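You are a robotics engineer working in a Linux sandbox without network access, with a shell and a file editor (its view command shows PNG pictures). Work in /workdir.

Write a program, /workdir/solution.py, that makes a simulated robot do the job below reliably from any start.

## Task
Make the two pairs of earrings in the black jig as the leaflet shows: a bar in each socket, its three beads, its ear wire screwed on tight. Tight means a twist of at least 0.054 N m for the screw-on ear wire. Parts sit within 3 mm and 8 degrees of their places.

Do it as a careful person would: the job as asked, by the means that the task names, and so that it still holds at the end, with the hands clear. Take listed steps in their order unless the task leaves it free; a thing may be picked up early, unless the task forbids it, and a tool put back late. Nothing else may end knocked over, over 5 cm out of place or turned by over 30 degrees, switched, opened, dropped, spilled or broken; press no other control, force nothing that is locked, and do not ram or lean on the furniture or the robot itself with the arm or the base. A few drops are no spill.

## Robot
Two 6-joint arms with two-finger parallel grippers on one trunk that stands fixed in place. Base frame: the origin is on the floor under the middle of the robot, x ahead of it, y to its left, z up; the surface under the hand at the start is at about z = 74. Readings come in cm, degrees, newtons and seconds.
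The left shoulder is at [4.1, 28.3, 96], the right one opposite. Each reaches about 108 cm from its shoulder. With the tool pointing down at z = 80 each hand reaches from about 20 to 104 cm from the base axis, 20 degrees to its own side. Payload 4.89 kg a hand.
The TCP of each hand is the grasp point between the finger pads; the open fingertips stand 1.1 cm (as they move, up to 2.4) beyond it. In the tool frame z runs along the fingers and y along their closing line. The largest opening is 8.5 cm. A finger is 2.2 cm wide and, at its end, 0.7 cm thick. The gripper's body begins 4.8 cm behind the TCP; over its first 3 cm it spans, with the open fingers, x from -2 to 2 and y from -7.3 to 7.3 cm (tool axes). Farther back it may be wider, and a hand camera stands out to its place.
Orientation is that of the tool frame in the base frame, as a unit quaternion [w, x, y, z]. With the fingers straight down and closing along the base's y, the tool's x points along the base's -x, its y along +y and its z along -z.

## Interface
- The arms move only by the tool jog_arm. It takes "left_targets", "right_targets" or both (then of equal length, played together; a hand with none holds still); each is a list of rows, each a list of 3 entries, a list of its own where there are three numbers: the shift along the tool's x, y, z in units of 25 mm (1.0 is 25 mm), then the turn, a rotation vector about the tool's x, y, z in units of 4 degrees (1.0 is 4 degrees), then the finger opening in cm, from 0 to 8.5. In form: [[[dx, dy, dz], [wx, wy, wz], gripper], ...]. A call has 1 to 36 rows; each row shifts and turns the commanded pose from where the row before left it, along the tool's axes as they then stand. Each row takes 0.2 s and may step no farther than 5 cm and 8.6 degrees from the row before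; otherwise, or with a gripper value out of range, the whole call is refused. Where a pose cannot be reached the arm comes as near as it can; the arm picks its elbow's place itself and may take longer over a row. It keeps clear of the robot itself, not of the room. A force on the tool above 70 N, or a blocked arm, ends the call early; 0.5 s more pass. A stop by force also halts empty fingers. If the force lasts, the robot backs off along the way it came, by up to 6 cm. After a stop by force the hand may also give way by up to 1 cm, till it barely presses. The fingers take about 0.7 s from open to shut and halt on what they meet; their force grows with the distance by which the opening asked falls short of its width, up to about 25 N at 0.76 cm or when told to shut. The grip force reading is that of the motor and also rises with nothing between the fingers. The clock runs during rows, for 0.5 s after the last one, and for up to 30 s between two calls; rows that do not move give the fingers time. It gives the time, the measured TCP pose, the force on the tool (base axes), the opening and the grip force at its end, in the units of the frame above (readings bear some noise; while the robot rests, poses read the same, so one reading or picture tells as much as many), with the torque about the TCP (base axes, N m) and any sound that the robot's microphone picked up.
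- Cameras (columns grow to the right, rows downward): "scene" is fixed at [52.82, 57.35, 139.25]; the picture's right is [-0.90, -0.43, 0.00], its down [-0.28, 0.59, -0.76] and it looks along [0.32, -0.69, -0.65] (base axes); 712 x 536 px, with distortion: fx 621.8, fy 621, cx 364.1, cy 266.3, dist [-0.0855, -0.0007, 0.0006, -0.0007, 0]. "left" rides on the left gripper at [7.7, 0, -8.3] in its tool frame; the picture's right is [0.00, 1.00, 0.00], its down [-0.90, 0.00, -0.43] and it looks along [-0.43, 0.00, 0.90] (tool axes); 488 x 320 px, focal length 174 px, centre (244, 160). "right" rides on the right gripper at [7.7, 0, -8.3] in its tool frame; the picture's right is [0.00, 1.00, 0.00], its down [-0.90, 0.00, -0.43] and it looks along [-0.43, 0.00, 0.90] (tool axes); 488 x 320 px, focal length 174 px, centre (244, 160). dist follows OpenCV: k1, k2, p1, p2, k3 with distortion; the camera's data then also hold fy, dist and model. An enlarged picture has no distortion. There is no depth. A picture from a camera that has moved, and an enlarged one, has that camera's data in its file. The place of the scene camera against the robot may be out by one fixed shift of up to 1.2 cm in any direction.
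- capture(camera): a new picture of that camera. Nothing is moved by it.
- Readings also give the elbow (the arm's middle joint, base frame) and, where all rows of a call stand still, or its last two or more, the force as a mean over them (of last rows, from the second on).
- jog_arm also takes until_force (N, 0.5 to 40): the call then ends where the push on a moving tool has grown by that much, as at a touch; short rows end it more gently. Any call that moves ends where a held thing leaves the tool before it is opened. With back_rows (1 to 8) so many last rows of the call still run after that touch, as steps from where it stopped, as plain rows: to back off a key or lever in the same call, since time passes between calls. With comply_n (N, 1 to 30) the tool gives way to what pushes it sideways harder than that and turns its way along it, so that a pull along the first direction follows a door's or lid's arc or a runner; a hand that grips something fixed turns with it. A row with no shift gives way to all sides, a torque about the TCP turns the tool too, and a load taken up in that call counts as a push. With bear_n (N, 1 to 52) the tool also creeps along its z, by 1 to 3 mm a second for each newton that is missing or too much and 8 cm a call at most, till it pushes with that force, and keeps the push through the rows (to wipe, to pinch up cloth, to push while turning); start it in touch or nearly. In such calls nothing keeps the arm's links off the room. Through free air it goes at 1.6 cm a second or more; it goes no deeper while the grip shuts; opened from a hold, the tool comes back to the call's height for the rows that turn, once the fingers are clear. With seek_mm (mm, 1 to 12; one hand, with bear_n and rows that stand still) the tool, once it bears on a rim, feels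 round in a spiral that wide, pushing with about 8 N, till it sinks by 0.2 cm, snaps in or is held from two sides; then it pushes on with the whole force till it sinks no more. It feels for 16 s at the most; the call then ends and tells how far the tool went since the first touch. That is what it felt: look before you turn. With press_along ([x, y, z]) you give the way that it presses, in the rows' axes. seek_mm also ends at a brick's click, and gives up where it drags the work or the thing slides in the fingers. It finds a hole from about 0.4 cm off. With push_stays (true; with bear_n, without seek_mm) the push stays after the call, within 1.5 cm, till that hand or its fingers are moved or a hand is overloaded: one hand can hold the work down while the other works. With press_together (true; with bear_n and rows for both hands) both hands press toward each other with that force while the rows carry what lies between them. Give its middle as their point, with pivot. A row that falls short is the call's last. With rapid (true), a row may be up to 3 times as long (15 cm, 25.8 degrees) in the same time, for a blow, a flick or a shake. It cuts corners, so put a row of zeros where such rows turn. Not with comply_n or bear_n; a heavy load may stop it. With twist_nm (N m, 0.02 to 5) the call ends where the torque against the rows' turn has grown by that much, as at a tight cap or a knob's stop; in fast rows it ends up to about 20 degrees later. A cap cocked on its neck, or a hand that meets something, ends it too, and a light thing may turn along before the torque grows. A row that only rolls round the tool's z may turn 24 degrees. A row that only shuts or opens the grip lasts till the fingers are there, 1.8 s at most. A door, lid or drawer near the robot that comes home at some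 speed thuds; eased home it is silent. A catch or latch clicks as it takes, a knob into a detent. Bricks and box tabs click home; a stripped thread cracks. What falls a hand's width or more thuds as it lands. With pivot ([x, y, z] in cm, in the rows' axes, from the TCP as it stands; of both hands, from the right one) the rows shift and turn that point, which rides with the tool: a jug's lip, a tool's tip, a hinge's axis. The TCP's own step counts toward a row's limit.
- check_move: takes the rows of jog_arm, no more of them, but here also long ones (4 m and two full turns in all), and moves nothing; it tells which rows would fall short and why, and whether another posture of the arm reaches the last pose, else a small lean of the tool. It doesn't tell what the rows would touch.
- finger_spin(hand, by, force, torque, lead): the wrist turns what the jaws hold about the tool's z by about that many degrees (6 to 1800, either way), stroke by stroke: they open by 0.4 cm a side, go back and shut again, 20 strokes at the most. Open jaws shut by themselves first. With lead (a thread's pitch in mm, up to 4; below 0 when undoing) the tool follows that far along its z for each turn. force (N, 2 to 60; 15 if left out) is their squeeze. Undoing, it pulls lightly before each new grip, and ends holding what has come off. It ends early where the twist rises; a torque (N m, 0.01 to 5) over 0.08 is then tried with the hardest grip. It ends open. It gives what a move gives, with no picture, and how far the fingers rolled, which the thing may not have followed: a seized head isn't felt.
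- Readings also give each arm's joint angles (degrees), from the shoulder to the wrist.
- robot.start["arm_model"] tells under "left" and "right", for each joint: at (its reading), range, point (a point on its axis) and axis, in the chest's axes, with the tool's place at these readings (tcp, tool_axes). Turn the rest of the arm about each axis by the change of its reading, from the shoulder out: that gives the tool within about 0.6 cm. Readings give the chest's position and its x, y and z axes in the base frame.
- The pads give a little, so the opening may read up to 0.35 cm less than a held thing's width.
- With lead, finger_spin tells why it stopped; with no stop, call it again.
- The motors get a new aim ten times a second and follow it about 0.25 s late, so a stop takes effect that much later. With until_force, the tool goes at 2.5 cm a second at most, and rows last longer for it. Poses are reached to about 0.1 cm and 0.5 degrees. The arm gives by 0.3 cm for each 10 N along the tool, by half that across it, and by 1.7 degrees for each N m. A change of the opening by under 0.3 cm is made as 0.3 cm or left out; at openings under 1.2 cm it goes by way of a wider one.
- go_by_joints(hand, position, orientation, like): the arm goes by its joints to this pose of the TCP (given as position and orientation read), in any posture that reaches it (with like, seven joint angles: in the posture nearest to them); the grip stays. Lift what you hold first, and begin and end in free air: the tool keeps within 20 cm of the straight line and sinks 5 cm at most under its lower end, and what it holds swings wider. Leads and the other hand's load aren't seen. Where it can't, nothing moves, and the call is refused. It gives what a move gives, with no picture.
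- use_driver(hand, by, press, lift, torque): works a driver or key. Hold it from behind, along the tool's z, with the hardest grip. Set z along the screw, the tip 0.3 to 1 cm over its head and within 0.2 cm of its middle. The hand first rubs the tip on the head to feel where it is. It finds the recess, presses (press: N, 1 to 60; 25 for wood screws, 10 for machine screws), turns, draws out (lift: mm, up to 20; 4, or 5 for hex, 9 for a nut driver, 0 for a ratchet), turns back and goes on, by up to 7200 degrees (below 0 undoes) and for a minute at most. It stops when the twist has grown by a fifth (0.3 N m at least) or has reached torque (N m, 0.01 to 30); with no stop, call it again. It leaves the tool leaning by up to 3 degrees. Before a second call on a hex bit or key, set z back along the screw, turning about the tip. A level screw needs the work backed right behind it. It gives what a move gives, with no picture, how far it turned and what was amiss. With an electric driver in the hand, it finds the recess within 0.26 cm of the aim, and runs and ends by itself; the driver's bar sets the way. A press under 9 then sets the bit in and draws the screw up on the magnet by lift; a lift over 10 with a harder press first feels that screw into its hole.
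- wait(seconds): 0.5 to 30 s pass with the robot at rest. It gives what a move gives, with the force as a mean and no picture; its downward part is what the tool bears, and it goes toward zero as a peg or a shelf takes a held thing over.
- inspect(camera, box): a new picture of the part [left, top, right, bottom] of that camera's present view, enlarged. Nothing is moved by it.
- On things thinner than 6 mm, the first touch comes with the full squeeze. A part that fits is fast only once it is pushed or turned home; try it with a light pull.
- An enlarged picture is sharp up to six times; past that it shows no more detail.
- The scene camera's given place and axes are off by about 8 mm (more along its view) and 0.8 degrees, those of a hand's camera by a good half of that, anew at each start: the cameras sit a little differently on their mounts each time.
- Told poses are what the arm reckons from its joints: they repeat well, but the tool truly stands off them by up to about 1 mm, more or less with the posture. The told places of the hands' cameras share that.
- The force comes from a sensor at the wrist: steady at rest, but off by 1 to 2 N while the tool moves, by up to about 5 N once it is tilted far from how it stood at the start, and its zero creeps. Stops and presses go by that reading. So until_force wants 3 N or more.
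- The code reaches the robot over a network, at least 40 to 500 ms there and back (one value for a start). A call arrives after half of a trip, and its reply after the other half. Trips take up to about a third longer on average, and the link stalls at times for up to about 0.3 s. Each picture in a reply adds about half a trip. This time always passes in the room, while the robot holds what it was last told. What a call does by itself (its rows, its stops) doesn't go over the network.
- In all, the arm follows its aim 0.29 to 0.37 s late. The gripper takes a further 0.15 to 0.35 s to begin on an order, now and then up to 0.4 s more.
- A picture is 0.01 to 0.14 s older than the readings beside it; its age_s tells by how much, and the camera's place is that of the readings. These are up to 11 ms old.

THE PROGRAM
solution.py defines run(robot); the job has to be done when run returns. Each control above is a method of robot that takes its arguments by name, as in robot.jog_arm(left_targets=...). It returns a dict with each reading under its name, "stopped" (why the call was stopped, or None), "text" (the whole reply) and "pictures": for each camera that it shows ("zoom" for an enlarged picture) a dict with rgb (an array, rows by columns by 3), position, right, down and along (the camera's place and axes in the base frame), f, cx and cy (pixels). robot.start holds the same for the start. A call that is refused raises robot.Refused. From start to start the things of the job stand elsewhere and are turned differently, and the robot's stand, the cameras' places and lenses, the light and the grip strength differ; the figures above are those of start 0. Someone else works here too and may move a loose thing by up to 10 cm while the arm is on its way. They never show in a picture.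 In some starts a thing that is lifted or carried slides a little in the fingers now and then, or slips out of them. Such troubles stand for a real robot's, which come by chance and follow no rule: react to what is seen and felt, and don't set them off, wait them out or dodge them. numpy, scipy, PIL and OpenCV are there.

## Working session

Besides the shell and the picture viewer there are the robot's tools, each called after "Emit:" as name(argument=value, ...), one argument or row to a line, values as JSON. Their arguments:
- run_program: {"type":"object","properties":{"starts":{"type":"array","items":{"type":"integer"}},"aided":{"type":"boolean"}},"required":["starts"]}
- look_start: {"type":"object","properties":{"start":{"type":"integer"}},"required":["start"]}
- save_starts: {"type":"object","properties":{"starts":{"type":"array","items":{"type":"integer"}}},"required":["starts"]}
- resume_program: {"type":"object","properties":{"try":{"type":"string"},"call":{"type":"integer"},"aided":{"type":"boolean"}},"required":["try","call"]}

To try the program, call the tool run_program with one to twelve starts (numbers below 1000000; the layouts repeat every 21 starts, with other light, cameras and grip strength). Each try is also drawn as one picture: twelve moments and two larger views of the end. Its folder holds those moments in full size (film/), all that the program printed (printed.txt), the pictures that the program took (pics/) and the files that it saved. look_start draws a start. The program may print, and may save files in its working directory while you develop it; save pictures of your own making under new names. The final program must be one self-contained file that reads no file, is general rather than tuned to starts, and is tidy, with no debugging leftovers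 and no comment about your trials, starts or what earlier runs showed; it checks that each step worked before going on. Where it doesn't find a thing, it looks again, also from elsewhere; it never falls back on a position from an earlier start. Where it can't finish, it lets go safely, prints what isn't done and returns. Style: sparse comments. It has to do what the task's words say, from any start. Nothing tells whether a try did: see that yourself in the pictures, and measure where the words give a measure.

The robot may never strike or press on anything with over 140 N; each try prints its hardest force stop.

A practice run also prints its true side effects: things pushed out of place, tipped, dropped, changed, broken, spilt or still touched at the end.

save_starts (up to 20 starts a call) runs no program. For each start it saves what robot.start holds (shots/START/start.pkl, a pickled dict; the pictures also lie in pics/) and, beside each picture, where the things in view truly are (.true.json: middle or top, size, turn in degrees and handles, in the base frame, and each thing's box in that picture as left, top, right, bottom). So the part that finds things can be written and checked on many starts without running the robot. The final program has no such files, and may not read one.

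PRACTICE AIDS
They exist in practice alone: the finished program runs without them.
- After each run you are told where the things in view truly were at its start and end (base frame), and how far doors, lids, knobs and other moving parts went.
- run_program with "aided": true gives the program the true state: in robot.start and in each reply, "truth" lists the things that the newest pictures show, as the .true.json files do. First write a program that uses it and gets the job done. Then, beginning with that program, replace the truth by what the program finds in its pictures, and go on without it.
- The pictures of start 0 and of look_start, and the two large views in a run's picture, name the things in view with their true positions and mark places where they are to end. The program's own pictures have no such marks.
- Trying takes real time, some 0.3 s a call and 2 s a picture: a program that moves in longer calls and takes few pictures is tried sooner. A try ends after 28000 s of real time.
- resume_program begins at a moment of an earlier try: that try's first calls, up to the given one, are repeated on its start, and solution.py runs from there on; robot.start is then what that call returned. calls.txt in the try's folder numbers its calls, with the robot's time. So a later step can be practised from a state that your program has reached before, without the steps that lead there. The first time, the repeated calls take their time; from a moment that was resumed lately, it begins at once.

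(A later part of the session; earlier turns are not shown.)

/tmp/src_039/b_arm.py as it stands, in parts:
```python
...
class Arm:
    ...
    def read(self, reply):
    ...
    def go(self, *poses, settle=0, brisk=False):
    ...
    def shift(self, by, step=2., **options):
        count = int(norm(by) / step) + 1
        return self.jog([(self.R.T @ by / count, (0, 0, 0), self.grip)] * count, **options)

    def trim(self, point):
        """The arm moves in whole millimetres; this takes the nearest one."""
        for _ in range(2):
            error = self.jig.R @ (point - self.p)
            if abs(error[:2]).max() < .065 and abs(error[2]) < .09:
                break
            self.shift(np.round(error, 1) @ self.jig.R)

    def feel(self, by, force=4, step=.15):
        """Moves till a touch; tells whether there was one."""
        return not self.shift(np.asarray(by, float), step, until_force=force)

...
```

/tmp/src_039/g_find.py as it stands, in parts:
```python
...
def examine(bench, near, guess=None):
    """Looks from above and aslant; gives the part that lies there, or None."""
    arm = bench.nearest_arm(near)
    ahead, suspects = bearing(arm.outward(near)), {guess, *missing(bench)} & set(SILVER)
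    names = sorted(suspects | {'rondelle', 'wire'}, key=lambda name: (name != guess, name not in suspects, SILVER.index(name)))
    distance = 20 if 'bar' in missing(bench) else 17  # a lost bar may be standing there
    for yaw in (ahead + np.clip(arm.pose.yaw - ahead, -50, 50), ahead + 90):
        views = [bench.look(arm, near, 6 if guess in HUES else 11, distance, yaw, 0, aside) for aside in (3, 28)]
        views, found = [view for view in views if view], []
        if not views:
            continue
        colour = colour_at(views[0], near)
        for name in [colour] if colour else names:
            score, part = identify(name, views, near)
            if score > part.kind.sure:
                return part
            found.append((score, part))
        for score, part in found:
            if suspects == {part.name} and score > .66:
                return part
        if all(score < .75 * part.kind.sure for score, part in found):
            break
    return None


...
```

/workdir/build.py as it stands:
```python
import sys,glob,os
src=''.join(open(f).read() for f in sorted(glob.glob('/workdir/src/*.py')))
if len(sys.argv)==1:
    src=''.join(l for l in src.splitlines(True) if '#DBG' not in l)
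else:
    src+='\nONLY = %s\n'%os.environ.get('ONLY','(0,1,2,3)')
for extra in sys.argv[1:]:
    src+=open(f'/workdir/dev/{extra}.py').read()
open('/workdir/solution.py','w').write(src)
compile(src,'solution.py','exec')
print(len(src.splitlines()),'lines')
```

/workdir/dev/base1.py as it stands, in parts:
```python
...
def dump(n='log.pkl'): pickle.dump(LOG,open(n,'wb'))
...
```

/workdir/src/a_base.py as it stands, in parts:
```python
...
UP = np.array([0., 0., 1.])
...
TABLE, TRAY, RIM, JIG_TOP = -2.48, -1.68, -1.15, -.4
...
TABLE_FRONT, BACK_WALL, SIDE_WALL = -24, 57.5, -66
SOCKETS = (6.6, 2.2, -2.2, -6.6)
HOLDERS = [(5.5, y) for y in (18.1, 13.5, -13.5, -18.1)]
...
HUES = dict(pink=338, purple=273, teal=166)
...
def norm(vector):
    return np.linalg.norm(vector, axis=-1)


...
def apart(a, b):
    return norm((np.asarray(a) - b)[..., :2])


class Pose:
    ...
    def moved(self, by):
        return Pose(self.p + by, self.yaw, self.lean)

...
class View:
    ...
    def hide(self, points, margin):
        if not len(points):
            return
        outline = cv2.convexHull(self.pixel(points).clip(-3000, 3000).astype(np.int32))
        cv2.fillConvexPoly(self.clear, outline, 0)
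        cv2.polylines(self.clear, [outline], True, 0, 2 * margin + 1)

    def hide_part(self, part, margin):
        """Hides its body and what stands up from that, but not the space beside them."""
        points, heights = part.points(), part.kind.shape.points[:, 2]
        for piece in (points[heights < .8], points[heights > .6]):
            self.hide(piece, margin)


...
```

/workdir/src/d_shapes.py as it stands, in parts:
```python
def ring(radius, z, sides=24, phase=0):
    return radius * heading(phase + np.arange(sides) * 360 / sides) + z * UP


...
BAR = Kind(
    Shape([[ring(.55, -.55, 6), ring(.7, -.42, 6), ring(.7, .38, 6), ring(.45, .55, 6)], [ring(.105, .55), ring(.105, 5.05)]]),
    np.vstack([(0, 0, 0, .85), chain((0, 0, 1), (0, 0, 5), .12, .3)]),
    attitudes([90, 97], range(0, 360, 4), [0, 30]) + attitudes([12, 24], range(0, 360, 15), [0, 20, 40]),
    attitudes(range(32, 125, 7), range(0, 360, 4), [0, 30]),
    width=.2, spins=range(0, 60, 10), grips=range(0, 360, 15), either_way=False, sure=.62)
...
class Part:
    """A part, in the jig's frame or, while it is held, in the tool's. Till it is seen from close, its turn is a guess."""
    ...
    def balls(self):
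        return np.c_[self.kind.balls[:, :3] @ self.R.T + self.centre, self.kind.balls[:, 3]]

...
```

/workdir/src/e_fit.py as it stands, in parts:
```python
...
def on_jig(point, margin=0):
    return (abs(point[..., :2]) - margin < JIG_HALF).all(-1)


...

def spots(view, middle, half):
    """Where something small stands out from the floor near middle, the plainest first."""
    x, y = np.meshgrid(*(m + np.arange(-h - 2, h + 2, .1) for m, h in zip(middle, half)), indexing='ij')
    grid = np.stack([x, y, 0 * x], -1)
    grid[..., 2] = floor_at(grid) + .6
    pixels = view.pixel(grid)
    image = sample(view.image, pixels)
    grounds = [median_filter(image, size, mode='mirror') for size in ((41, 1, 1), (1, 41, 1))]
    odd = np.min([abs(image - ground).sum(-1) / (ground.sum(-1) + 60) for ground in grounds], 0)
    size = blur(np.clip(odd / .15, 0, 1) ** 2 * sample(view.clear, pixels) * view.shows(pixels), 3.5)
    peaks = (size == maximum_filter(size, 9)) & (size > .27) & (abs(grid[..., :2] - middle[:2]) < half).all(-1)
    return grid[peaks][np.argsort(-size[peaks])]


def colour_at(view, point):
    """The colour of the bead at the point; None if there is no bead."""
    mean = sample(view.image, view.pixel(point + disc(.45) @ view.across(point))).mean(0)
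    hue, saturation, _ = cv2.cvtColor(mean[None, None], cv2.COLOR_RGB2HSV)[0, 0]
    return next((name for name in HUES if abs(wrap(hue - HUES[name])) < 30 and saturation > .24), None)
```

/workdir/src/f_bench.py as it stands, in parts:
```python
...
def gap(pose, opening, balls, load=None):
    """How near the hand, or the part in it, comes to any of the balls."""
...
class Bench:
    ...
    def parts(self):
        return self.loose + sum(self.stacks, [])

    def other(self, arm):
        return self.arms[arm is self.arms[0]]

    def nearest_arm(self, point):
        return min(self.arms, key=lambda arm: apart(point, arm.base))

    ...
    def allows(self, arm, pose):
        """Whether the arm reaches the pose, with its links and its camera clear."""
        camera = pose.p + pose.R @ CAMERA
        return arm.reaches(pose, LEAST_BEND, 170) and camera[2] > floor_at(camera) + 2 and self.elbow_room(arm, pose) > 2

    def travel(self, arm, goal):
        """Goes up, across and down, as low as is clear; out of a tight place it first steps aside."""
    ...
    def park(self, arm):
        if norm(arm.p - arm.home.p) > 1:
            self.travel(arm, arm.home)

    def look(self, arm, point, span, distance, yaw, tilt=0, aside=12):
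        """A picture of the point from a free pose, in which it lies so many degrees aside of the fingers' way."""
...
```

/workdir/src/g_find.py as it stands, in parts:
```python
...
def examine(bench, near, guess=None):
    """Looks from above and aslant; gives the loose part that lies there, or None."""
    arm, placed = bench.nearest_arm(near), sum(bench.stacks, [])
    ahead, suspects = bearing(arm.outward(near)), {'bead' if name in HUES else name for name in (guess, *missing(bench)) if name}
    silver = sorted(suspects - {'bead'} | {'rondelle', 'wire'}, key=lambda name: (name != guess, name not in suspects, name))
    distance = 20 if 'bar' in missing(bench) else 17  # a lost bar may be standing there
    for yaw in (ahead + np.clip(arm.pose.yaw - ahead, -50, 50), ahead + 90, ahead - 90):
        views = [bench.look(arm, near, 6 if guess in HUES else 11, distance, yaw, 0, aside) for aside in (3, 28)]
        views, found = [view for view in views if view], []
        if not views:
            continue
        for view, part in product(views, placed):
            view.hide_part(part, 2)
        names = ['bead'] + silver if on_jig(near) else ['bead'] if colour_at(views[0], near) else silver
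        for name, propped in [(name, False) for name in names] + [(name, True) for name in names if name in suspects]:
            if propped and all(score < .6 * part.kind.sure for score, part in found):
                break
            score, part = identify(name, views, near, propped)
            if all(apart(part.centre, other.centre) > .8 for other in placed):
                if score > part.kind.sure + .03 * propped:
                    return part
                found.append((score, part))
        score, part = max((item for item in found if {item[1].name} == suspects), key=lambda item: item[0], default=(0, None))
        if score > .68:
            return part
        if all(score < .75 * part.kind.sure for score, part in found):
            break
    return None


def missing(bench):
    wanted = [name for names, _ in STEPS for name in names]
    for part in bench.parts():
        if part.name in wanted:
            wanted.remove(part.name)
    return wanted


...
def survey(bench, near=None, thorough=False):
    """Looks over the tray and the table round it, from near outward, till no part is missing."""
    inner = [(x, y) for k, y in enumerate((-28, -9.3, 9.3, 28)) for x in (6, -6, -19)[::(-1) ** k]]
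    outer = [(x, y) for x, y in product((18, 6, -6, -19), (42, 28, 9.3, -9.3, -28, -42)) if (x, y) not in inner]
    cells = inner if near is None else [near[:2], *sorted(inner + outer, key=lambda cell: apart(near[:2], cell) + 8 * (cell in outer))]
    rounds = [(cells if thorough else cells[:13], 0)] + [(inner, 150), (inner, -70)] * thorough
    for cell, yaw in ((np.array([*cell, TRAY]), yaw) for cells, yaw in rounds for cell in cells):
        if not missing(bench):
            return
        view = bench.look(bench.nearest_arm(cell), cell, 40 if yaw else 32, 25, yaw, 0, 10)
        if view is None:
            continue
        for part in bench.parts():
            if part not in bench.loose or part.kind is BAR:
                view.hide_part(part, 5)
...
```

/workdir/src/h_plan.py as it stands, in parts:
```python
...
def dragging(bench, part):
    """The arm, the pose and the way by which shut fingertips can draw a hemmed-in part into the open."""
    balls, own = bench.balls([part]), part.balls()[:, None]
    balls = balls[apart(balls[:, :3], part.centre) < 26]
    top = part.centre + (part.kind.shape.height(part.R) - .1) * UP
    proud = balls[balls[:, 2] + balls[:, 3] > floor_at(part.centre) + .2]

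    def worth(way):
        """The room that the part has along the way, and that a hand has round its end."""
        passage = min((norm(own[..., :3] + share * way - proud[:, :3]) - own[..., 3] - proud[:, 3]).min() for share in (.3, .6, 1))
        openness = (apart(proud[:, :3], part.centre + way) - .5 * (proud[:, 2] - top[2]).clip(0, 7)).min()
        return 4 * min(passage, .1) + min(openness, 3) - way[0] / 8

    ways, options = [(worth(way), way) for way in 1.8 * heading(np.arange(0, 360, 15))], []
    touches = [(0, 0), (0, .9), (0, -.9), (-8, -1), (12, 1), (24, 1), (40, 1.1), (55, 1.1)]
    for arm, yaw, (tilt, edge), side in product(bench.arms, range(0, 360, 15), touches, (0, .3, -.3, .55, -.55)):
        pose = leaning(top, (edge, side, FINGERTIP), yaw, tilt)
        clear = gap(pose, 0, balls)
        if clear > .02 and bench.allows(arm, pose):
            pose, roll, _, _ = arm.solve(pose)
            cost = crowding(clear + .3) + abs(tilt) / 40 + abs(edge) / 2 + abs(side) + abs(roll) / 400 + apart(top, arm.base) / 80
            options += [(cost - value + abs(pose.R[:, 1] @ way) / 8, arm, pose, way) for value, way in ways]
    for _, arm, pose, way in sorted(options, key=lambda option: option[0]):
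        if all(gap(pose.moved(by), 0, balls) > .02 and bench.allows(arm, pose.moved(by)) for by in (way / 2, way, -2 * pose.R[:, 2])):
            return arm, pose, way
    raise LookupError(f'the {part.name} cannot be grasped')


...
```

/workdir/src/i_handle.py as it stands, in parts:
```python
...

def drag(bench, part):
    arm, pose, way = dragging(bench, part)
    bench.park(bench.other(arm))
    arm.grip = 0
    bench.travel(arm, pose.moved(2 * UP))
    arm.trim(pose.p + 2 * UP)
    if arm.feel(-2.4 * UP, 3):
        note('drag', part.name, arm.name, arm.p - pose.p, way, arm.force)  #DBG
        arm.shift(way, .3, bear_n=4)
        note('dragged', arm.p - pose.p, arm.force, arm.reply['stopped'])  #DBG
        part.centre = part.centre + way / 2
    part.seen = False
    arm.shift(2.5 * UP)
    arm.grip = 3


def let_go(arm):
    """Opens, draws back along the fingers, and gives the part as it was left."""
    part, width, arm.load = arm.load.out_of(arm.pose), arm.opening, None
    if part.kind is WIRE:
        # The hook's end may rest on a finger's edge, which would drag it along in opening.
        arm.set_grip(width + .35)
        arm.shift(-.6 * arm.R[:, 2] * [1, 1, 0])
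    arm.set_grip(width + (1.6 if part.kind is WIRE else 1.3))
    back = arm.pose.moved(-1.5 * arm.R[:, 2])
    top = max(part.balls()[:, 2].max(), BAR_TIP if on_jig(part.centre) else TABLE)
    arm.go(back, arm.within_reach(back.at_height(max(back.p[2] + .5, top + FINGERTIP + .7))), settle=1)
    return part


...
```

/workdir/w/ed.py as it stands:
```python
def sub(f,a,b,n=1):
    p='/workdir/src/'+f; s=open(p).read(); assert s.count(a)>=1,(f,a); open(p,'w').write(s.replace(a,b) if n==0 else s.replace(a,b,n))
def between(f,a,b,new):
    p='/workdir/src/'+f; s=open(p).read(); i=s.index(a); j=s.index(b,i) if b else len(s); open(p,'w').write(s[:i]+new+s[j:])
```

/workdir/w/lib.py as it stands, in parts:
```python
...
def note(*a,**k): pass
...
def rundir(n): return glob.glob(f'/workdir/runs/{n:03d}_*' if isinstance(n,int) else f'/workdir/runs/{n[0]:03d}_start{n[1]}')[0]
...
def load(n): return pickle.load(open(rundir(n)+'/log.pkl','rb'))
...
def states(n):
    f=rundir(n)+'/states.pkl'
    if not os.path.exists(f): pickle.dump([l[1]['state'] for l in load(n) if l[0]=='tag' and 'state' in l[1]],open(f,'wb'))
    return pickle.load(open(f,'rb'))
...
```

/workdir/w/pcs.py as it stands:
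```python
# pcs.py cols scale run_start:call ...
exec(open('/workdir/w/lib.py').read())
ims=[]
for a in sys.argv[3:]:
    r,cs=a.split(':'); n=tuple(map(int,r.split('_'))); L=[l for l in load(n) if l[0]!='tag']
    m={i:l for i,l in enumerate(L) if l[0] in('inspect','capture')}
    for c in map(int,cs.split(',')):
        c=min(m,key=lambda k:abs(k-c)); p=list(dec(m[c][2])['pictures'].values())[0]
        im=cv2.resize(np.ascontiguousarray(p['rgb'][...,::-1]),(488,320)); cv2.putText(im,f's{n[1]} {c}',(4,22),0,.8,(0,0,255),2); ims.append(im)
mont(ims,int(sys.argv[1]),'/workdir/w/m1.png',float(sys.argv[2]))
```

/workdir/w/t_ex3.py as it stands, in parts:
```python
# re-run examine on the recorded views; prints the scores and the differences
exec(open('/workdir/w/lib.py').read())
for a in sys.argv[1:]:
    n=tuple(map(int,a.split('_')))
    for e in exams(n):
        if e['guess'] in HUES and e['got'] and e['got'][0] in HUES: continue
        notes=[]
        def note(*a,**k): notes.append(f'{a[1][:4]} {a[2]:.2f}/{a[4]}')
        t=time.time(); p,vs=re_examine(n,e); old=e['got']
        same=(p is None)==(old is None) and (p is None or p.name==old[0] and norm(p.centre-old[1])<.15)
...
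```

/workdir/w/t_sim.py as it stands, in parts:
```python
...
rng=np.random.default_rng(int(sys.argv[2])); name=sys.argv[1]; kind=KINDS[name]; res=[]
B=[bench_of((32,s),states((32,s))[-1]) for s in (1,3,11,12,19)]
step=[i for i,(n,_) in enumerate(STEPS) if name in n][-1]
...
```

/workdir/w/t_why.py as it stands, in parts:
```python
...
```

```bash
cd /workdir && python3 - <<'EOF'
exec(open('/workdir/w/ed.py').read())
sub('h_plan.py','''        if all(gap(pose.moved(by), 0, balls) > .02 and bench.allows(arm, pose.moved(by)) for by in (way / 2, way, -2 * pose.R[:, 2])):
''','''        passed = map(pose.moved, (.5 * UP - 2 * pose.R[:, 2], .5 * UP, way / 2, way))
        if all(gap(place, 0, balls) > .02 and bench.allows(arm, place) for place in passed):
''')
between('i_handle.py','def drag(bench, part):','def let_go(','''def drag(bench, part):
    arm, pose, way = dragging(bench, part)
    above, back = pose.moved(.5 * UP), -2 * pose.R[:, 2]
    bench.park(bench.other(arm))
    arm.grip, part.seen = 0, False
    bench.travel(arm, above.moved(back))
    arm.trim(above.p + back)
    if not arm.feel(-back, 3, .25) and arm.feel(-UP, 3, .1):
        note('drag', part.name, arm.name, arm.p - pose.p, way, pose.lean, arm.force)  #DBG
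        arm.shift(way, .3, bear_n=4, press_along=(-arm.R[2]).tolist())
        note('dragged', arm.p - pose.p, arm.force, arm.reply['stopped'])  #DBG
        part.centre = part.centre + way / 2
    arm.go(arm.pose.moved(.5 * UP), arm.pose.moved(.5 * UP + back))
    arm.grip = 3


''')
EOF
python3 - <<'EOF'
exec(open('/workdir/w/lib.py').read())
cal={r[1]:kw for n,kw,r in load((40,10)) if n=='tag' and 'origin' in kw}
st=dict(arms=[(cal[k]['origin'],cal[k]['yaw'],cal[k]['fix'],3,None) for k in('left','right')],loose=[],stacks=[[]]*4,tight=[])
pickle.dump([st],open(rundir((40,10))+'/states.pkl','wb'))
EOF
sed -i 's/for s in (1,3,11,12,19)\]/for s in (1,3,11,12,19)]+[bench_of((40,10),states((40,10))[0])]/' w/t_sim.py; pkill -f states.py
(timeout 560 python3 w/t_sim.py wire 0 60 jig > /tmp/b.log 2>&1 &); timeout 560 python3 w/t_sim.py rondelle 0 90 jig; cat /tmp/b.log
```

```text
5 2 [ 1.18 -5.3  -0.01] [0. 0. 1.] drag(30,0) ok 3s
5 0 [-1.5   4.64  0.21] [-0.46 -0.89  0.  ] drag(180,0) drag(180,8) ok 6s
rondelle 90 90
0 3 [2.38 3.24 0.2 ] [0.98 0.18 0.  ] drag(0,0) lay ok 5s
4 3 [ 0.35 -0.53  0.05] [0. 0. 1.] drag(180,55) stand ok 18s
2 0 [-0.25  0.27  0.2 ] [0.58 0.82 0.  ] drag(-150,55) drag(180,0) lay ok 8s
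0 1 [-1.1  -0.96  0.2 ] [-0.9   0.43  0.  ] drag(150,0) ok 3s
1 3 [2.49 5.89 0.2 ] [-0.42 -0.91  0.  ] drag(45,0) drag(60,0) lay ok 9s
```

```bash
cd /workdir && timeout 400 python3 w/t_sim.py pink 1 50 jig;  cat /tmp/b.log; python3 w/t_why.py 40_11:424 40_11:545 40_16:660 | sed 's/np.float64//g; s/np.True_/T/g; s/np.False_/F/g' | cut -c1-220 | grep -v "^     "
```

```text
0 3 [ 1.85 -0.03  0.39] [0. 0. 1.] drag(0,0) drag(0,12) ok 6s
1 0 [-1.11  0.95  0.39] [0. 0. 1.] drag(-150,0) ok 4s
4 3 [-1.61  0.3   0.39] [-0.22 -0.81  0.54] drag(180,0) lay ok 10s
1 3 [-0.45  4.11  0.46] [-0.42  0.    0.91] drag(165,0) ok 8s
2 3 [0.07 4.14 0.39] [ 0.57 -0.62  0.54] drag(180,40) drag(180,0) lay ok 16s
4 0 [ 0.09 -0.42  0.39] [-0.42  0.72  0.54] drag(15,0) lay ok 9s
2 3 [-1.67  5.54  0.39] [0.83 0.08 0.54] drag(-150,0) drag(180,0) ok 13s
3 1 [0.39 4.45 0.4 ] [ 0.89 -0.45  0.  ] drag(0,0) lay ok 18s
pink 50 50
0 3 [2.38 3.24 0.2 ] [0.98 0.18 0.  ] drag(0,0) lay ok 5s
4 3 [ 0.35 -0.53  0.05] [0. 0. 1.] drag(180,55) stand ok 18s
2 0 [-0.25  0.27  0.2 ] [0.58 0.82 0.  ] drag(-150,55) drag(180,0) lay ok 8s
0 1 [-1.1  -0.96  0.2 ] [-0.9   0.43  0.  ] drag(150,0) ok 3s
1 3 [2.49 5.89 0.2 ] [-0.42 -0.91  0.  ] drag(45,0) drag(60,0) lay ok 9s
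3 2 [-1.3   3.66  0.05] [0. 0. 1.] drag(180,40) stand ok 22s
1 3 [ 3.82  3.   -1.08] [0.84 0.54 0.  ] STUCK 3s
3 2 [-1.42 -5.58  0.2 ] [0.25 0.97 0.  ] drag(150,0) lay ok 6s
3 3 [ 5.95  1.73 -1.08] [1.   0.06 0.  ] lay lay ok 6s
4 3 [ 1.3  -3.18  0.2 ] [0.79 0.62 0.  ] STUCK 2s
2 1 [2.81 7.74 0.2 ] [-0.95  0.32  0.  ] drag(30,0) lay ok 6s
4 3 [-0.57  3.6   0.2 ] [0.82 0.57 0.  ] STUCK 3s
wire 57 60
40_11:424 rondelle [ 1.37 -4.58 -0.1 ] [-0. -0.  1.] [1.   0.01 0.  ] [3, 3, 2, 2] None 1s
   drag right 0 [0. 0. 0.] [0.9  0.   2.67] [1.8 0.  0. ]
40_11:545 wire [-0.26  0.21  0.07] [-0.9  -0.44 -0.01] [ 0.43 -0.88 -0.19] [5, 4, 2, 4] None 3s
   drag right 0 [55.  0.  0.] [1.51 0.3  2.67] [-1.8  0.   0. ]
40_16:660 wire [ 4.53  1.02 -1.24] [-0. -0.  1.] [-0.19  0.98 -0.  ] [5, 5, 4, 4] ('left', (5.2), -4, array([ 5.99, -0.42,  0.  ]), array([ 0.74, -0.46,  3.38]), 1.15, False) 9s
```

```bash
cd /workdir && python3 - <<'EOF'
exec(open('/workdir/w/ed.py').read())
sub('e_fit.py','def spots(view, middle, half):','def spots(view, middle, half, least):')
sub('e_fit.py','(size > .27)','(size > least)')
between('g_find.py','''    for cell, yaw in ((np.array([*cell, TRAY]), yaw)''',None,'''    empty = [] if thorough else [(*place, TRAY + .6, .9) for place in HOLDERS]
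    for cell, yaw in ((np.array([*cell, TRAY]), yaw) for cells, yaw in rounds for cell in cells):
        if not missing(bench):
            return
        view = bench.look(bench.nearest_arm(cell), cell, 40 if yaw else 32, 25, yaw, 0, 10)
        if view is None:
            continue
        for part in bench.parts():
            if part not in bench.loose or part.kind is BAR:
                view.hide_part(part, 5)
        view.hide(bench.leaflet[:, :3], 8)
        for y in SOCKETS:
            view.hide(np.vstack([ring(1.1, 0), ring(1.1, JIG_TOP)]) + (0, y, 0), 2)
        faint = yaw or near is not None and apart(cell, near) < 12  # a fallen part may mirror the tray
        for place in spots(view, cell, (7.5, 10.3), .1 if faint else .27):
            known = np.vstack([(0, 0, 99, 0), *empty] + [part.balls() for part in bench.loose])
            fixture = on_jig(place, .5) and near is None or place[0] < TABLE_FRONT
            if fixture or not missing(bench) or (norm(known[:, :3] - place) - known[:, 3]).min() < .6:
                continue
            colour = colour_at(view, place)
            if colour and not on_jig(place, .5):
                part = Part(colour, place + .2 * UP, np.eye(3))
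            else:
                wanted = {*missing(bench)} if thorough or on_jig(place, .5) else {*missing(bench)} - {*HUES}
                part = examine(bench, place) if wanted else None
            note('spot', place[:2], colour, part and part.name, quiet=True)  #DBG
            if part is None:
                empty.append((*place, 0))
            elif all(apart(part.centre, other.centre) > .7 for other in bench.loose):
                bench.loose.append(part)
''')
sub('g_find.py','''        names = ['bead'] + silver if on_jig(near) else ['bead'] if colour_at(views[0], near) else silver
''','''        names = sorted(suspects) if on_jig(near) else ['bead'] if colour_at(views[0], near) else silver
''')
EOF
sed -n '/^def examine/,/^def missing/p' src/g_find.py; sed -n '/^def survey/,/empty = /p' src/g_find.py
```

```text
def examine(bench, near, guess=None):
    """Looks from above and aslant; gives the loose part that lies there, or None."""
    arm, placed = bench.nearest_arm(near), sum(bench.stacks, [])
    ahead, suspects = bearing(arm.outward(near)), {'bead' if name in HUES else name for name in (guess, *missing(bench)) if name}
    silver = sorted(suspects - {'bead'} | {'rondelle', 'wire'}, key=lambda name: (name != guess, name not in suspects, name))
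    distance = 20 if 'bar' in missing(bench) else 17  # a lost bar may be standing there
    for yaw in (ahead + np.clip(arm.pose.yaw - ahead, -50, 50), ahead + 90, ahead - 90):
        views = [bench.look(arm, near, 6 if guess in HUES else 11, distance, yaw, 0, aside) for aside in (3, 28)]
        views, found = [view for view in views if view], []
        if not views:
            continue
        for view, part in product(views, placed):
            view.hide_part(part, 2)
        names = sorted(suspects) if on_jig(near) else ['bead'] if colour_at(views[0], near) else silver
        for name, propped in [(name, False) for name in names] + [(name, True) for name in names if name in suspects]:
            if propped and all(score < .6 * part.kind.sure for score, part in found):
                break
            score, part = identify(name, views, near, propped)
            if all(apart(part.centre, other.centre) > .8 for other in placed):
                if score > part.kind.sure + .03 * propped:
                    return part
                found.append((score, part))
        score, part = max((item for item in found if {item[1].name} == suspects), key=lambda item: item[0], default=(0, None))
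        if score > .68:
            return part
        if all(score < .75 * part.kind.sure for score, part in found):
            break
    return None


def missing(bench):
def survey(bench, near=None, thorough=False):
    """Looks over the tray and the table round it, from near outward, till no part is missing."""
    inner = [(x, y) for k, y in enumerate((-28, -9.3, 9.3, 28)) for x in (6, -6, -19)[::(-1) ** k]]
    outer = [(x, y) for x, y in product((18, 6, -6, -19), (42, 28, 9.3, -9.3, -28, -42)) if (x, y) not in inner]
    cells = inner if near is None else [near[:2], *sorted(inner + outer, key=lambda cell: apart(near[:2], cell) + 8 * (cell in outer))]
    rounds = [(cells if thorough else cells[:13], 0)] + [(inner, 150), (inner, -70)] * thorough
    empty = [] if thorough else [(*place, TRAY + .6, .9) for place in HOLDERS]
```

```bash
cd /workdir && python3 - <<'EOF'
exec(open('/workdir/w/ed.py').read())
sub('g_find.py','''            if all(apart(part.centre, other.centre) > .8 for other in placed):
''','''            if all(apart(part.centre, (0, y, 0)) > .8 for y, stack in zip(SOCKETS, bench.stacks) if stack or part.kind is not BAR):
''')
sub('g_find.py','''    arm, placed = bench.nearest_arm(near), sum(bench.stacks, [])
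''','''    arm = bench.nearest_arm(near)
''')
sub('g_find.py','product(views, placed)','product(views, sum(bench.stacks, []))')
between('g_find.py','def survey(bench',None,'''def sweep(bench, cells, yaw, near, thorough):
    """Looks down on one cell after another and lists what lies there, till no part is missing."""
    empty = [] if thorough else [(*place, TRAY + .6, .9) for place in HOLDERS]
    for cell in (np.array([*cell, TRAY]) for cell in cells if missing(bench)):
        view = bench.look(bench.nearest_arm(cell), cell, 40 if yaw else 32, 25, yaw, 0, 10)
        if view is None:
            continue
        for part in bench.parts():
            if part not in bench.loose or part.kind is BAR:
                view.hide_part(part, 5)
        view.hide(bench.leaflet[:, :3], 8)
        for y in SOCKETS:
            view.hide(np.vstack([ring(1.1, 0), ring(1.1, JIG_TOP)]) + (0, y, 0), 2)
        faint = yaw or near is not None and apart(cell, near) < 12  # a fallen part may mirror the tray
        for place in spots(view, cell, (7.5, 10.3), .1 if faint else .27):
            known = np.vstack([(0, 0, 99, 0), *empty] + [part.balls() for part in bench.loose])
            fixture = on_jig(place, .5) and near is None or place[0] < TABLE_FRONT
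            if fixture or (norm(known[:, :3] - place) - known[:, 3]).min() < .6:
                continue
            colour = colour_at(view, place)
            if colour and not on_jig(place, .5):
                part = Part(colour, place + .2 * UP, np.eye(3))
            else:
                wanted = {*missing(bench)} if thorough or on_jig(place, .5) else {*missing(bench)} - {*HUES}
                part = examine(bench, place) if wanted else None
            note('spot', place[:2], colour, part and part.name, quiet=True)  #DBG
            if part is None:
                empty.append((*place, .9 * (min(apart(HOLDERS, place[:2])) < 1.1)))
            elif all(apart(part.centre, other.centre) > .7 for other in bench.loose):
                bench.loose.append(part)


def survey(bench, near=None, thorough=False):
    """Searches the tray and the table round it from near outward; if thorough, farther and from other sides too."""
    inner = [(x, y) for k, y in enumerate((-28, -9.3, 9.3, 28)) for x in (6, -6, -19)[::(-1) ** k]]
    outer = [(x, y) for x, y in product((18, 6, -6, -19), (42, 28, 9.3, -9.3, -28, -42)) if (x, y) not in inner]
    cells = inner if near is None else [near[:2], *sorted(inner + outer, key=lambda cell: apart(near[:2], cell) + 8 * (cell in outer))]
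    for cells, yaw in [(cells, 0), (inner, 150), (inner, -70)] if thorough else [(cells[:13], 0)]:
        sweep(bench, cells, yaw, near, thorough)
''')
EOF
awk '$1>=860 && $1<=935' runs/040_start19/notes.txt | cut -c1-130 | sed 's/  */ /g' | head -40;  python3 w/pcs.py 4 1 40_19:863,865,872,873,877,879,882,883
```

```text
860 push True -0.05 [0.3 0.3 1.3]
860 push teal True -0.05 [ 0.08 -0.02] [0.3 0.3 1.3]
863 re teal 0.71 [ 0.05 -0.08 0.01] 0
863 plan wire 0 left [-14.19 14.2 -0.96] lies 89 tilt -36 [-0.8 0. 2.06] 2.5 4.1 (-22, 53) t 1637.0
866 re wire 0.84 [ 0.1 -0.02 0. ] 0
869 grip wire left 1.12 [0.02 0.04 0.05]
872 re wire 0.85 [0.01 0.21 0.07] 0
872 held 0.85 [-0.01 0.19 -0.1 ] [ 0.03 -0.02]
873 re pink 0.69 [-0.04 -0.01 -0.06] 0
876 push True 0.27 [4.29 1.13 2.5 ]
876 push True 0.27 [4.29 1.13 2.5 ]
876 push wire True 0.27 [-0.01 -0.05] [4.29 1.13 2.5 ]
877 re pink 0.71 [-0.01 -0.02 -0.08] 0
879 re pink 0.7 [-0.01 -0.01 -0.04] 0
879 caught? 0.71 0.7 0.04 of 0.36 lean 53
881 re wire 0.81 [-0.05 -0.07 0.01] 0
881 held 0.81 [-0. -0.09 -0.01] [ 0.03 -0.07]
882 re pink 0.72 [-0.05 -0.02 -0.06] 0
885 push True 0.28 [3.39 1.22 1.8 ]
885 push True 0.28 [3.39 1.22 1.8 ]
885 push wire True 0.28 [ 0.17 -0.1 ] [3.39 1.22 1.8 ]
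886 re pink 0.59 [-0.01 -0.03 -0.06] 0
888 re pink 0.68 [-0.01 -0.03 -0.04] 0
888 caught? 0.59 0.68 0.01 of 0.31 lean 53
890 re wire 0.77 [ 0.03 0.05 -0.01] 0
890 held 0.77 [0. 0.06 0.01] [ 0.01 -0.07]
891 re pink 0.74 [-0.05 -0.04 -0.05] 0
893 push True 0.26 [4.1 0.43 2.1 ]
893 push True 0.26 [4.1 0.43 2.1 ]
893 push wire True 0.26 [-0.09 0.07] [4.1 0.43 2.1 ]
894 re pink 0.62 [-0.01 -0.03 -0.1 ] 0
896 re pink 0.69 [-0.01 -0.02 -0.05] 0
896 caught? 0.62 0.69 0.05 of 0.38 lean 53
898 re wire 0.76 [-0.01 0.01 0.02] 0
898 held 0.76 [-0. 0.01 -0.02] [ 0.03 -0.04]
899 re pink 0.71 [-0.04 -0.03 -0.05] 0
901 push True 0.24 [3.89 0.83 2.7 ]
901 push True 0.24 [3.89 0.83 2.7 ]
901 push wire True 0.24 [0.07 0.06] [3.89 0.83 2.7 ]
902 re pink 0.65 [-0.01 -0.03 -0.07] 0
```

View /workdir/w/m1.png

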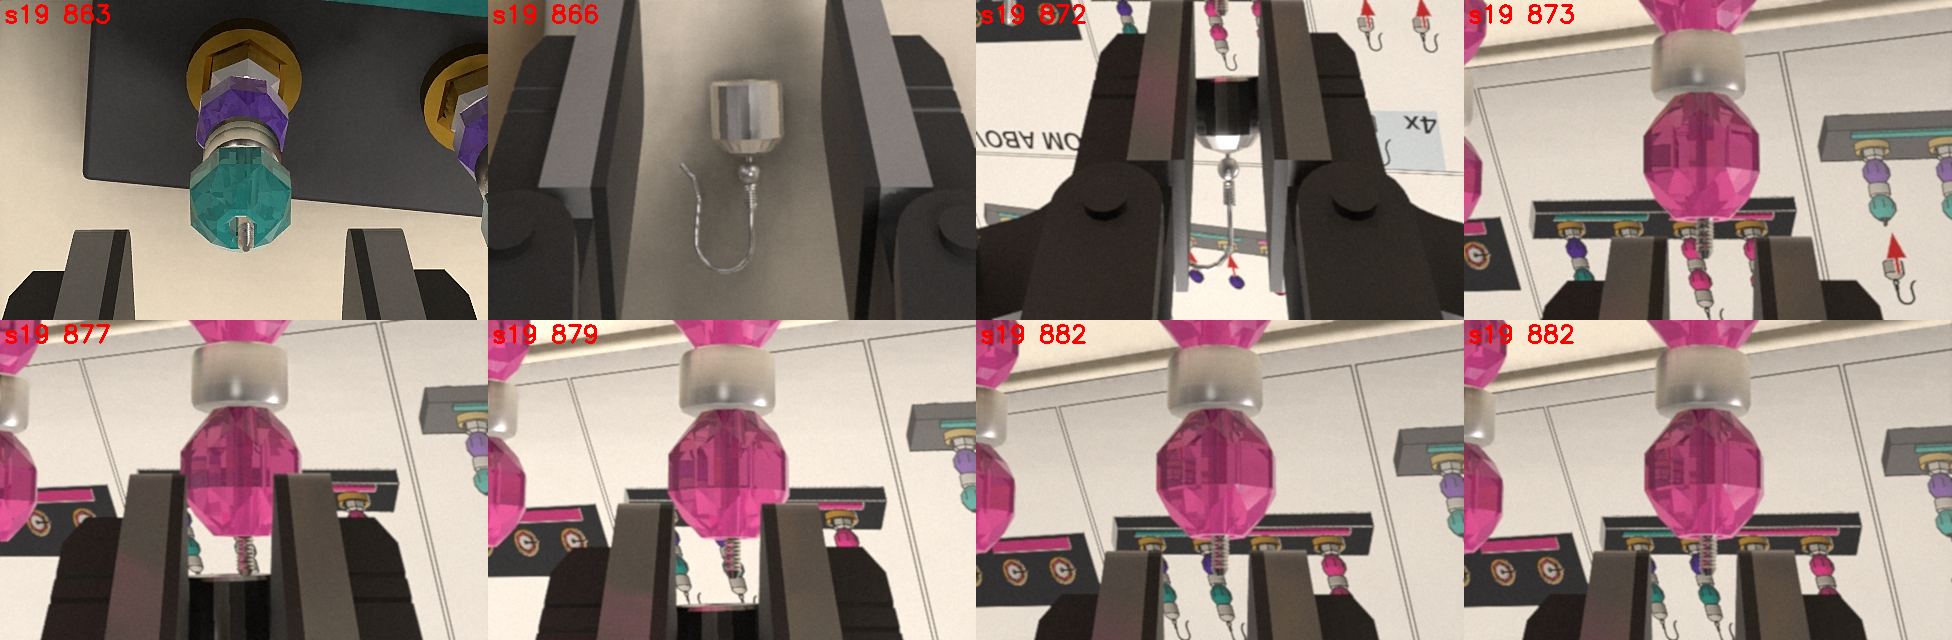

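```bash
cd /workdir && python3 build.py wrap && cp -r src /tmp/src_041 && timeout 200 python3 w/t_ex3.py 39_54 | head -12 | cut -c1-150; python3 -m pyflakes solution.py 2>&1 | head
```

```text
1647 lines
39_54 43 None [ -3.5 -19.6] SAME wire -> ('wire', [-2.7, -19.8, -1.1]) | rond 0.61/93 wire 0.81/87 6s
39_54 51 None [-15.2 -10.7] SAME rondelle -> ('rondelle', [-14.9, -10.8, -1.3]) | rond 0.93/0 0s
39_54 57 None [ -8.7 -12.2] SAME wire -> ('wire', [-9.3, -11.8, -1.1]) | rond 0.65/45 wire 0.88/89 6s
39_54 69 None [-12.7  11.6] SAME rondelle -> ('rondelle', [-13.2, 11.8, -1.3]) | rond 0.93/0 0s
39_54 73 None [-5.5 11.8] SAME rondelle -> ('rondelle', [-5.3, 12.2, -1.3]) | rond 0.94/0 0s
39_54 81 None [-12.8  21.8] SAME rondelle -> ('rondelle', [-12.3, 21.4, -1.3]) | rond 0.91/0 0s
39_54 87 None [-4.5 26. ] SAME wire -> ('wire', [-4.3, 25.2, -1.2]) | wire 0.76/90 5s
39_54 94 None [ 7.4 28.3] SAME wire -> ('wire', [7.4, 28.1, -1.9]) | wire 0.86/86 4s
39_54 98 bar [ 5.5 18.1] SAME bar -> ('bar', [5.5, 18.1, -1.1]) | bar 0.76/0 2s
39_54 120 bar [ 5.5 13.5] SAME bar -> ('bar', [5.5, 13.5, -1.1]) | bar 0.69/0 2s
39_54 133 bar [ 5.5 13.5] SAME bar -> ('bar', [5.6, 13.3, -0.9]) | bar 0.82/24 2s
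39_54 152 bar [-12.   0.] SAME bar -> ('bar', [-12.3, -0.9, -1.0]) | bar 0.76/97 2s
python3.13: No module named pyflakes
Traceback (most recent call last):
  File "/workdir/w/t_ex3.py", line 11, in <module>
    print(a,e['call'],e['guess'],e['near'][:2].round(1),'SAME' if same else 'DIFF',old and old[0],'->',p and (p.name,p.centre.round(1).tolist()),'|',' '.join(notes),f'{time.time()-t:.0f}s',flush=True)
    ~~~~~^^^^^^^^^^^^^^^^^^^^^^^^^^^^^^^^^^^^^^^^^^^^^^^^^^^^^^^^^^^^^^^^^^^^^^^^^^^^^^^^^^^^^^^^^^^^^^^^^^^^^^^^^^^^^^^^^^^^^^^^^^^^^^^^^^^^^^^^^^^^^^^^^^^^^^^^^^^^^^^^^^^^^^^^^^^^^^^^^^^^^^^^^^^^^^^
BrokenPipeError: [Errno 32] Broken pipe
Exception ignored on flushing sys.stdout:
BrokenPipeError: [Errno 32] Broken pipe
```

Emit:
run_program(
  starts=[62,63,64,65,66,67,68,69,70,71,72,73],
)

```text
start 62: the program ran to its end; ended at 1822 s after 790 calls; force stops 0; side effects: none; picture: runs/041_start62/film.png
truly, at the start (base frame, cm): earring bar middle [89.7, 13.3, 77.6], turned -90.0 degrees; chunky pink bicone middle [71.9, -4.6, 75.6], turned 167.0 degrees; silver rondelle middle [85.5, -17.2, 75.2], turned 27.0 degrees; chunky pink bicone middle [82.8, 14.1, 75.6], turned 1.0 degrees; earring bar middle [89.7, 17.9, 77.6], turned -90.0 degrees; chunky pink bicone middle [76.2, 23.7, 75.6], turned 152.0 degrees; silver rondelle middle [65.3, 12.1, 74.4], turned 4.0 degrees; chunky pink bicone middle [79.4, 28.0, 74.8], turned -119.0 degrees; earring bar middle [89.7, -13.7, 77.6], turned -90.0 degrees; chunky purple bicone middle [63.0, -3.6, 74.7], turned -22.0 degrees; silver rondelle middle [73.7, 9.5, 75.2], turned 35.0 degrees; chunky teal bicone middle [77.0, -17.5, 75.6], turned -10.0 degrees; earring bar middle [89.7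, -18.3, 77.6], turned -90.0 degrees; chunky purple bicone middle [78.4, -32.9, 74.8], turned -117.0 degrees; silver rondelle middle [66.0, 2.4, 74.4], turned 36.0 degrees; chunky teal bicone middle [75.6, -25.3, 75.6], turned 25.0 degrees
truly, at the end (base frame, cm): earring bar middle [84.2, 2.0, 78.8], turned -90.0 degrees; chunky pink bicone middle [84.1, 2.0, 80.3], turned -176.0 degrees; silver rondelle middle [84.2, -2.3, 79.1], turned 14.0 degrees; chunky pink bicone middle [84.1, 2.0, 77.9], turned -15.0 degrees; earring bar middle [84.2, 6.4, 78.8], turned -94.0 degrees; chunky pink bicone middle [84.2, 6.4, 77.9], turned 27.0 degrees; silver rondelle middle [84.2, -6.7, 79.1], turned 27.0 degrees; chunky pink bicone middle [84.2, 6.4, 80.3], turned 153.0 degrees; earring bar middle [84.2, -2.4, 78.8], turned -94.0 degrees; chunky purple bicone middle [84.2, -2.3, 77.9], turned -153.0 degrees; silver rondelle middle [84.2, 6.4, 79.1], turned 41.0 degrees; chunky teal bicone middle [84.2, -2.3, 80.3], turned 3.0 degrees; earring bar middle [84.2, -6.7, 78.8], turned -93.0 degrees; chunky purple bicone middle [84.2, -6.7, 77.9], turned -63.0 degrees; silver rondelle middle [84.1, 2.0, 79.1], turned 27.0 degrees; chunky teal bicone middle [84.2, -6.7, 80.3], turned -53.0 degrees
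18 cal left [84.14 -0.14 76.54] -0.09 [-0.3   0.17  0.   -0.28  0.03 -0.58] 0.99
35 cal right [84.19 -0.14 76.51] -0.28 [-0.13 -0.04  0.38 -0.08  0.38 -0.31] 0.97
37 leaflet [17.8   3.6  -2.48] -8.399999999999999 0.98
96 survey missing [] t 178.1
171 push bar True 0.24 [-0.04  0.06] [ 0.1  0.8 -0.2]
177 push bar True 0.35 [0.08 0.01] [-0.6  0.7  0.2]
182 push bar True 0.3 [-0.03  0.03] [0.7 0.8 0.6]
205 LAY DOWN pink 0
438 plan wire 0 left [ 1.79 27.91 -1.9 ] lies 88 tilt 0 [1.12 0.   1.98] 2.297046013245848 3.5 None t 758.8
445 LAY DOWN wire 0
465 push wire True 0.13 [-0.03  0.02] [-0.7  0.2  0. ]
527 tight 13 173 0.17 1.22 t 1116.3
551 push wire True 0.08 [ 0.06 -0.01] [-1.1 -0.3 -0.4]
613 tight 13 165 0.23 1.25 t 1352.6
633 push wire True 0.08 [-0.02 -0.05] [ 2.11 -1.09 -0.7 ]
698 tight 14 10 0.15 1.22 t 1580.0
716 push wire True 0.09 [ 0.02 -0.03] [ 2.3  -0.89 -1.3 ]
782 tight 14 12 0.16 1.25 t 1805.2
calls 791 real 3561 cpu 124

start 63: the program ran to its end; ended at 1390 s after 699 calls; force stops 0; side effects: none; picture: runs/041_start63/film.png
truly, at the start (base frame, cm): earring bar middle [89.7, 13.3, 77.6], turned -90.0 degrees; chunky pink bicone middle [71.5, -14.4, 75.6], turned -132.0 degrees; silver rondelle middle [68.8, 4.6, 75.2], turned 131.0 degrees; chunky pink bicone middle [67.9, 8.2, 75.6], turned -91.0 degrees; earring bar middle [89.7, 17.9, 77.6], turned -90.0 degrees; chunky pink bicone middle [71.1, 22.3, 75.6], turned -90.0 degrees; silver rondelle middle [71.1, -9.6, 75.2], turned -53.0 degrees; chunky pink bicone middle [77.5, 25.6, 75.6], turned 67.0 degrees; earring bar middle [89.7, -13.7, 77.6], turned -90.0 degrees; chunky purple bicone middle [76.1, -18.1, 75.6], turned -170.0 degrees; silver rondelle middle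 [68.5, -3.5, 75.2], turned -107.0 degrees; chunky teal bicone middle [78.8, -18.6, 75.6], turned -8.0 degrees; earring bar middle [89.7, -18.3, 77.6], turned -90.0 degrees; chunky purple bicone middle [74.8, -24.0, 75.6], turned 104.0 degrees; silver rondelle middle [77.0, -11.0, 75.2], turned 98.0 degrees; chunky teal bicone middle [78.5, -25.9, 75.6], turned 82.0 degrees
truly, at the end (base frame, cm): chunky pink bicone middle [84.0, 2.0, 80.3], turned -152.0 degrees; silver rondelle middle [84.1, 6.3, 79.1], turned 96.0 degrees; chunky pink bicone middle [84.0, 2.0, 77.9], turned -107.0 degrees; chunky pink bicone middle [84.1, 6.4, 80.3], turned -72.0 degrees; silver rondelle middle [84.1, -6.8, 79.1], turned 38.0 degrees; chunky pink bicone middle [84.1, 6.3, 77.9], turned 115.0 degrees; earring bar middle [84.1, -2.4, 78.8], turned -91.0 degrees; chunky purple bicone middle [84.1, -2.4, 77.9], turned -110.0 degrees; silver rondelle middle [84.0, 2.0, 79.1], turned -118.0 degrees; chunky teal bicone middle [84.1, -2.4, 80.3], turned 2.0 degrees; earring bar middle [84.1, -6.8, 78.8], turned -90.0 degrees; chunky purple bicone middle [84.0, -6.8, 77.9], turned 162.0 degrees; chunky teal bicone middle [84.1, -6.8, 80.3], turned 91.0 degrees; screw-on ear wire middle [84.4, -6.9, 82.6], turned 157.0 degrees; screw-on ear wire middle [84.3, 6.1, 82.6], turned 122.0 degrees; screw-on ear wire middle [84.4, 1.9, 82.6], turned 157.0 degrees
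18 cal left [84.3  -0.08 76.48] -0.15 [ 0.35 -0.18 -0.5   0.4   0.06 -0.97] 1.0
35 cal right [84.2  -0.21 76.47] 0.1 [-0.51 -0.03  0.19  0.28 -0.6   0.65] 0.98
37 leaflet [17.   -3.6  -2.48] 2.8000000000000043 0.8
92 survey missing [] t 121.0
409 push wire True 0.07 [ 0.05 -0.01] [-2.1   0.39  0.6 ]
465 tight 13 176 0.2 1.2 t 816.9
485 push wire True 0.1 [0.05 0.02] [ 0.9 -0.2  1.7]
540 tight 13 184 0.19 1.2 t 1002.8
558 push wire True 0.14 [ 0.   -0.01] [-0.2  0.8  0.7]
615 tight 13 179 0.23 1.23 t 1187.8
635 push wire True 0.11 [-0.05  0.08] [1.  0.4 1.6]
691 tight 13 176 0.19 1.2 t 1375.8
calls 700 real 3138 cpu 96

start 64: the program ran to its end; ended at 1750 s after 887 calls; force stops 0; side effects: none; picture: runs/041_start64/film.png
truly, at the start (base frame, cm): earring bar middle [89.7, 13.3, 77.6], turned -90.0 degrees; chunky pink bicone middle [82.5, 25.6, 75.6], turned -67.0 degrees; silver rondelle middle [80.8, 15.3, 75.2], turned 168.0 degrees; chunky pink bicone middle [75.8, 8.9, 75.6], turned 162.0 degrees; earring bar middle [89.7, 17.9, 77.6], turned -90.0 degrees; chunky pink bicone middle [68.4, 11.3, 75.6], turned -66.0 degrees; silver rondelle middle [92.1, 28.7, 74.4], turned 95.0 degrees; chunky pink bicone middle [69.4, 23.2, 75.6], turned -105.0 degrees; earring bar middle [89.7, -13.7, 77.6], turned -90.0 degrees; chunky purple bicone middle [70.8, -11.5, 75.6], turned -95.0 degrees; silver rondelle middle [65.5, -5.7, 74.4], turned -31.0 degrees; chunky teal bicone middle [65.4, 0.5, 74.8], turned 106.0 degrees; earring bar middle [89.7, -18.3, 77.6], turned -90.0 degrees; chunky purple bicone middle [78.5, -21.5, 75.6], turned -166.0 degrees; silver rondelle middle [92.9, -28.9, 74.4], turned 143.0 degrees; chunky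 teal bicone middle [84.1, -33.7, 74.8], turned 103.0 degrees
truly, at the end (base frame, cm): chunky pink bicone middle [84.2, 6.4, 77.9], turned 164.0 degrees; chunky pink bicone middle [84.2, 2.0, 77.9], turned 115.0 degrees; chunky pink bicone middle [84.2, 2.0, 80.3], turned -86.0 degrees; chunky pink bicone middle [84.2, 6.4, 80.3], turned -116.0 degrees; earring bar middle [84.1, -2.5, 78.8], turned -93.0 degrees; chunky purple bicone middle [84.1, -2.5, 77.9], turned -59.0 degrees; silver rondelle middle [84.1, -2.5, 79.1], turned -9.0 degrees; chunky teal bicone middle [84.1, -2.5, 80.3], turned 97.0 degrees; earring bar middle [84.1, -6.9, 78.8], turned -91.0 degrees; chunky purple bicone middle [84.1, -6.9, 77.9], turned -63.0 degrees; silver rondelle middle [84.1, -6.9, 79.1], turned 61.0 degrees; chunky teal bicone middle [84.1, -6.9, 80.3], turned 128.0 degrees; screw-on ear wire middle [84.4, -6.9, 82.6], turned 170.0 degrees; screw-on ear wire middle [84.3, 6.1, 82.6], turned 126.0 degrees; screw-on ear wire middle [84.4, 2.1, 82.6], turned -153.0 degrees; screw-on ear wire middle [84.4, -2.7, 82.6], turned 143.0 degrees
18 cal left [84.13 -0.29 76.45] -0.11 [-0.28 -0.11 -0.09 -0.42  0.31  0.6 ] 0.99
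35 cal right [84.16 -0.13 76.43] 0.05 [-0.13 -0.23 -0.2  -0.1  -0.08 -0.1 ] 0.98
37 leaflet [16.2  -8.   -2.48] -5.599999999999998 0.88
117 survey missing [] t 205.7
305 push rondelle True -0.21 [ 0.09 -0.03] [-0.3 -0.2  1. ]
422 plan wire 0 left [-15.61  17.52  -1.11] lies 89 tilt 0 [ 0.47 -1.    1.83] 4.0244643833179605 3.1 None t 687.3
429 LAY DOWN wire 0
430 TROUBLE wire 0 <run_path>.Trouble: the hand was stopped on its way stopped in row 16 (left hand): the held thing left the tool; the commanded pose is now the measured one 0.0
432 TROUBLE outer ution.py", line 750, in park
    self.travel(arm, arm.home)
    ~~~~~~~~~~~^^^^^^^^^^^^^^^
  File "solution.py", line 745, in travel
    return arm.go(*stops, goal, settle=1, brisk=not arm.load)
           ~~~~~~^^^^^^^^^^^^^^^^^^^^^^^^^^^^^^^^^^^^^^^^^^^^
  File "solution.py", line 279, in go
    raise Trouble('the hand was stopped on its way')
<run_path>.Trouble: the hand was stopped on its way

444 push wire True 0.06 [0.05 0.02] [-1.1  1.6  0.3]
504 tight 14 17 0.23 1.2 t 913.6
522 push wire True -0.06 [ 0.03 -0.  ] [ 0.5 -0.2  0.3]
527 caught? 0.59 0.52 0.35 of 0.4 lean 0
586 tight 13 165 0.23 1.2 t 1094.8
605 push wire True 0.3 [-0.    0.01] [ 0.6 -0.9  1. ]
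608 caught? 0.76 0.76 0.01 of 0.39 lean 53
613 push wire True 0.3 [0.17 0.08] [ 0.9 -1.3  1.3]
616 caught? 0.7 0.74 0.03 of 0.35 lean 53
621 push wire True 0.3 [-0.1  -0.02] [ 0.9 -1.3  1.6]
624 caught? 0.72 0.72 0.02 of 0.34 lean 53
629 push wire True 0.24 [0.01 0.14] [ 0.5 -1.5  1.2]
632 caught? 0.7 0.71 0.03 of 0.37 lean 52
638 push wire True 0.31 [ 0.09 -0.14] [ 0.3 -0.7  1. ]
641 caught? 0.7 0.68 -0.01 of 0.43 lean 53
646 push wire True 0.27 [0.18 0.11] [-0.  -0.1  0.3]
649 caught? 0.74 0.71 0.0 of 0.43 lean 53
656 push wire True 0.35 [-0.22 -0.09] [ 0.2 -0.7  1.1]
659 caught? 0.74 0.79 -0.0 of 0.39 lean 52
660 LAY DOWN wire 2
676 leaflet [16.2  -8.   -2.48] -5.599999999999998 0.85
694 push wire True 0.09 [0.07 0.01] [-0.3  1.8  0.3]
753 tight 14 15 0.21 1.2 t 1385.4
813 push wire True 0.36 [-0.02 -0.06] [-0.1 -1.   0.9]
816 caught? 0.71 0.76 0.01 of 0.37 lean 52
822 push wire True 0.12 [0.13 0.07] [-0.1 -0.3  1. ]
879 tight 13 131 0.24 1.2 t 1736.6
calls 888 real 3533 cpu 294

start 65: the program ran to its end; ended at 1890 s after 904 calls; force stops 0; side effects: ew spacer3 on the floor; picture: runs/041_start65/film.png
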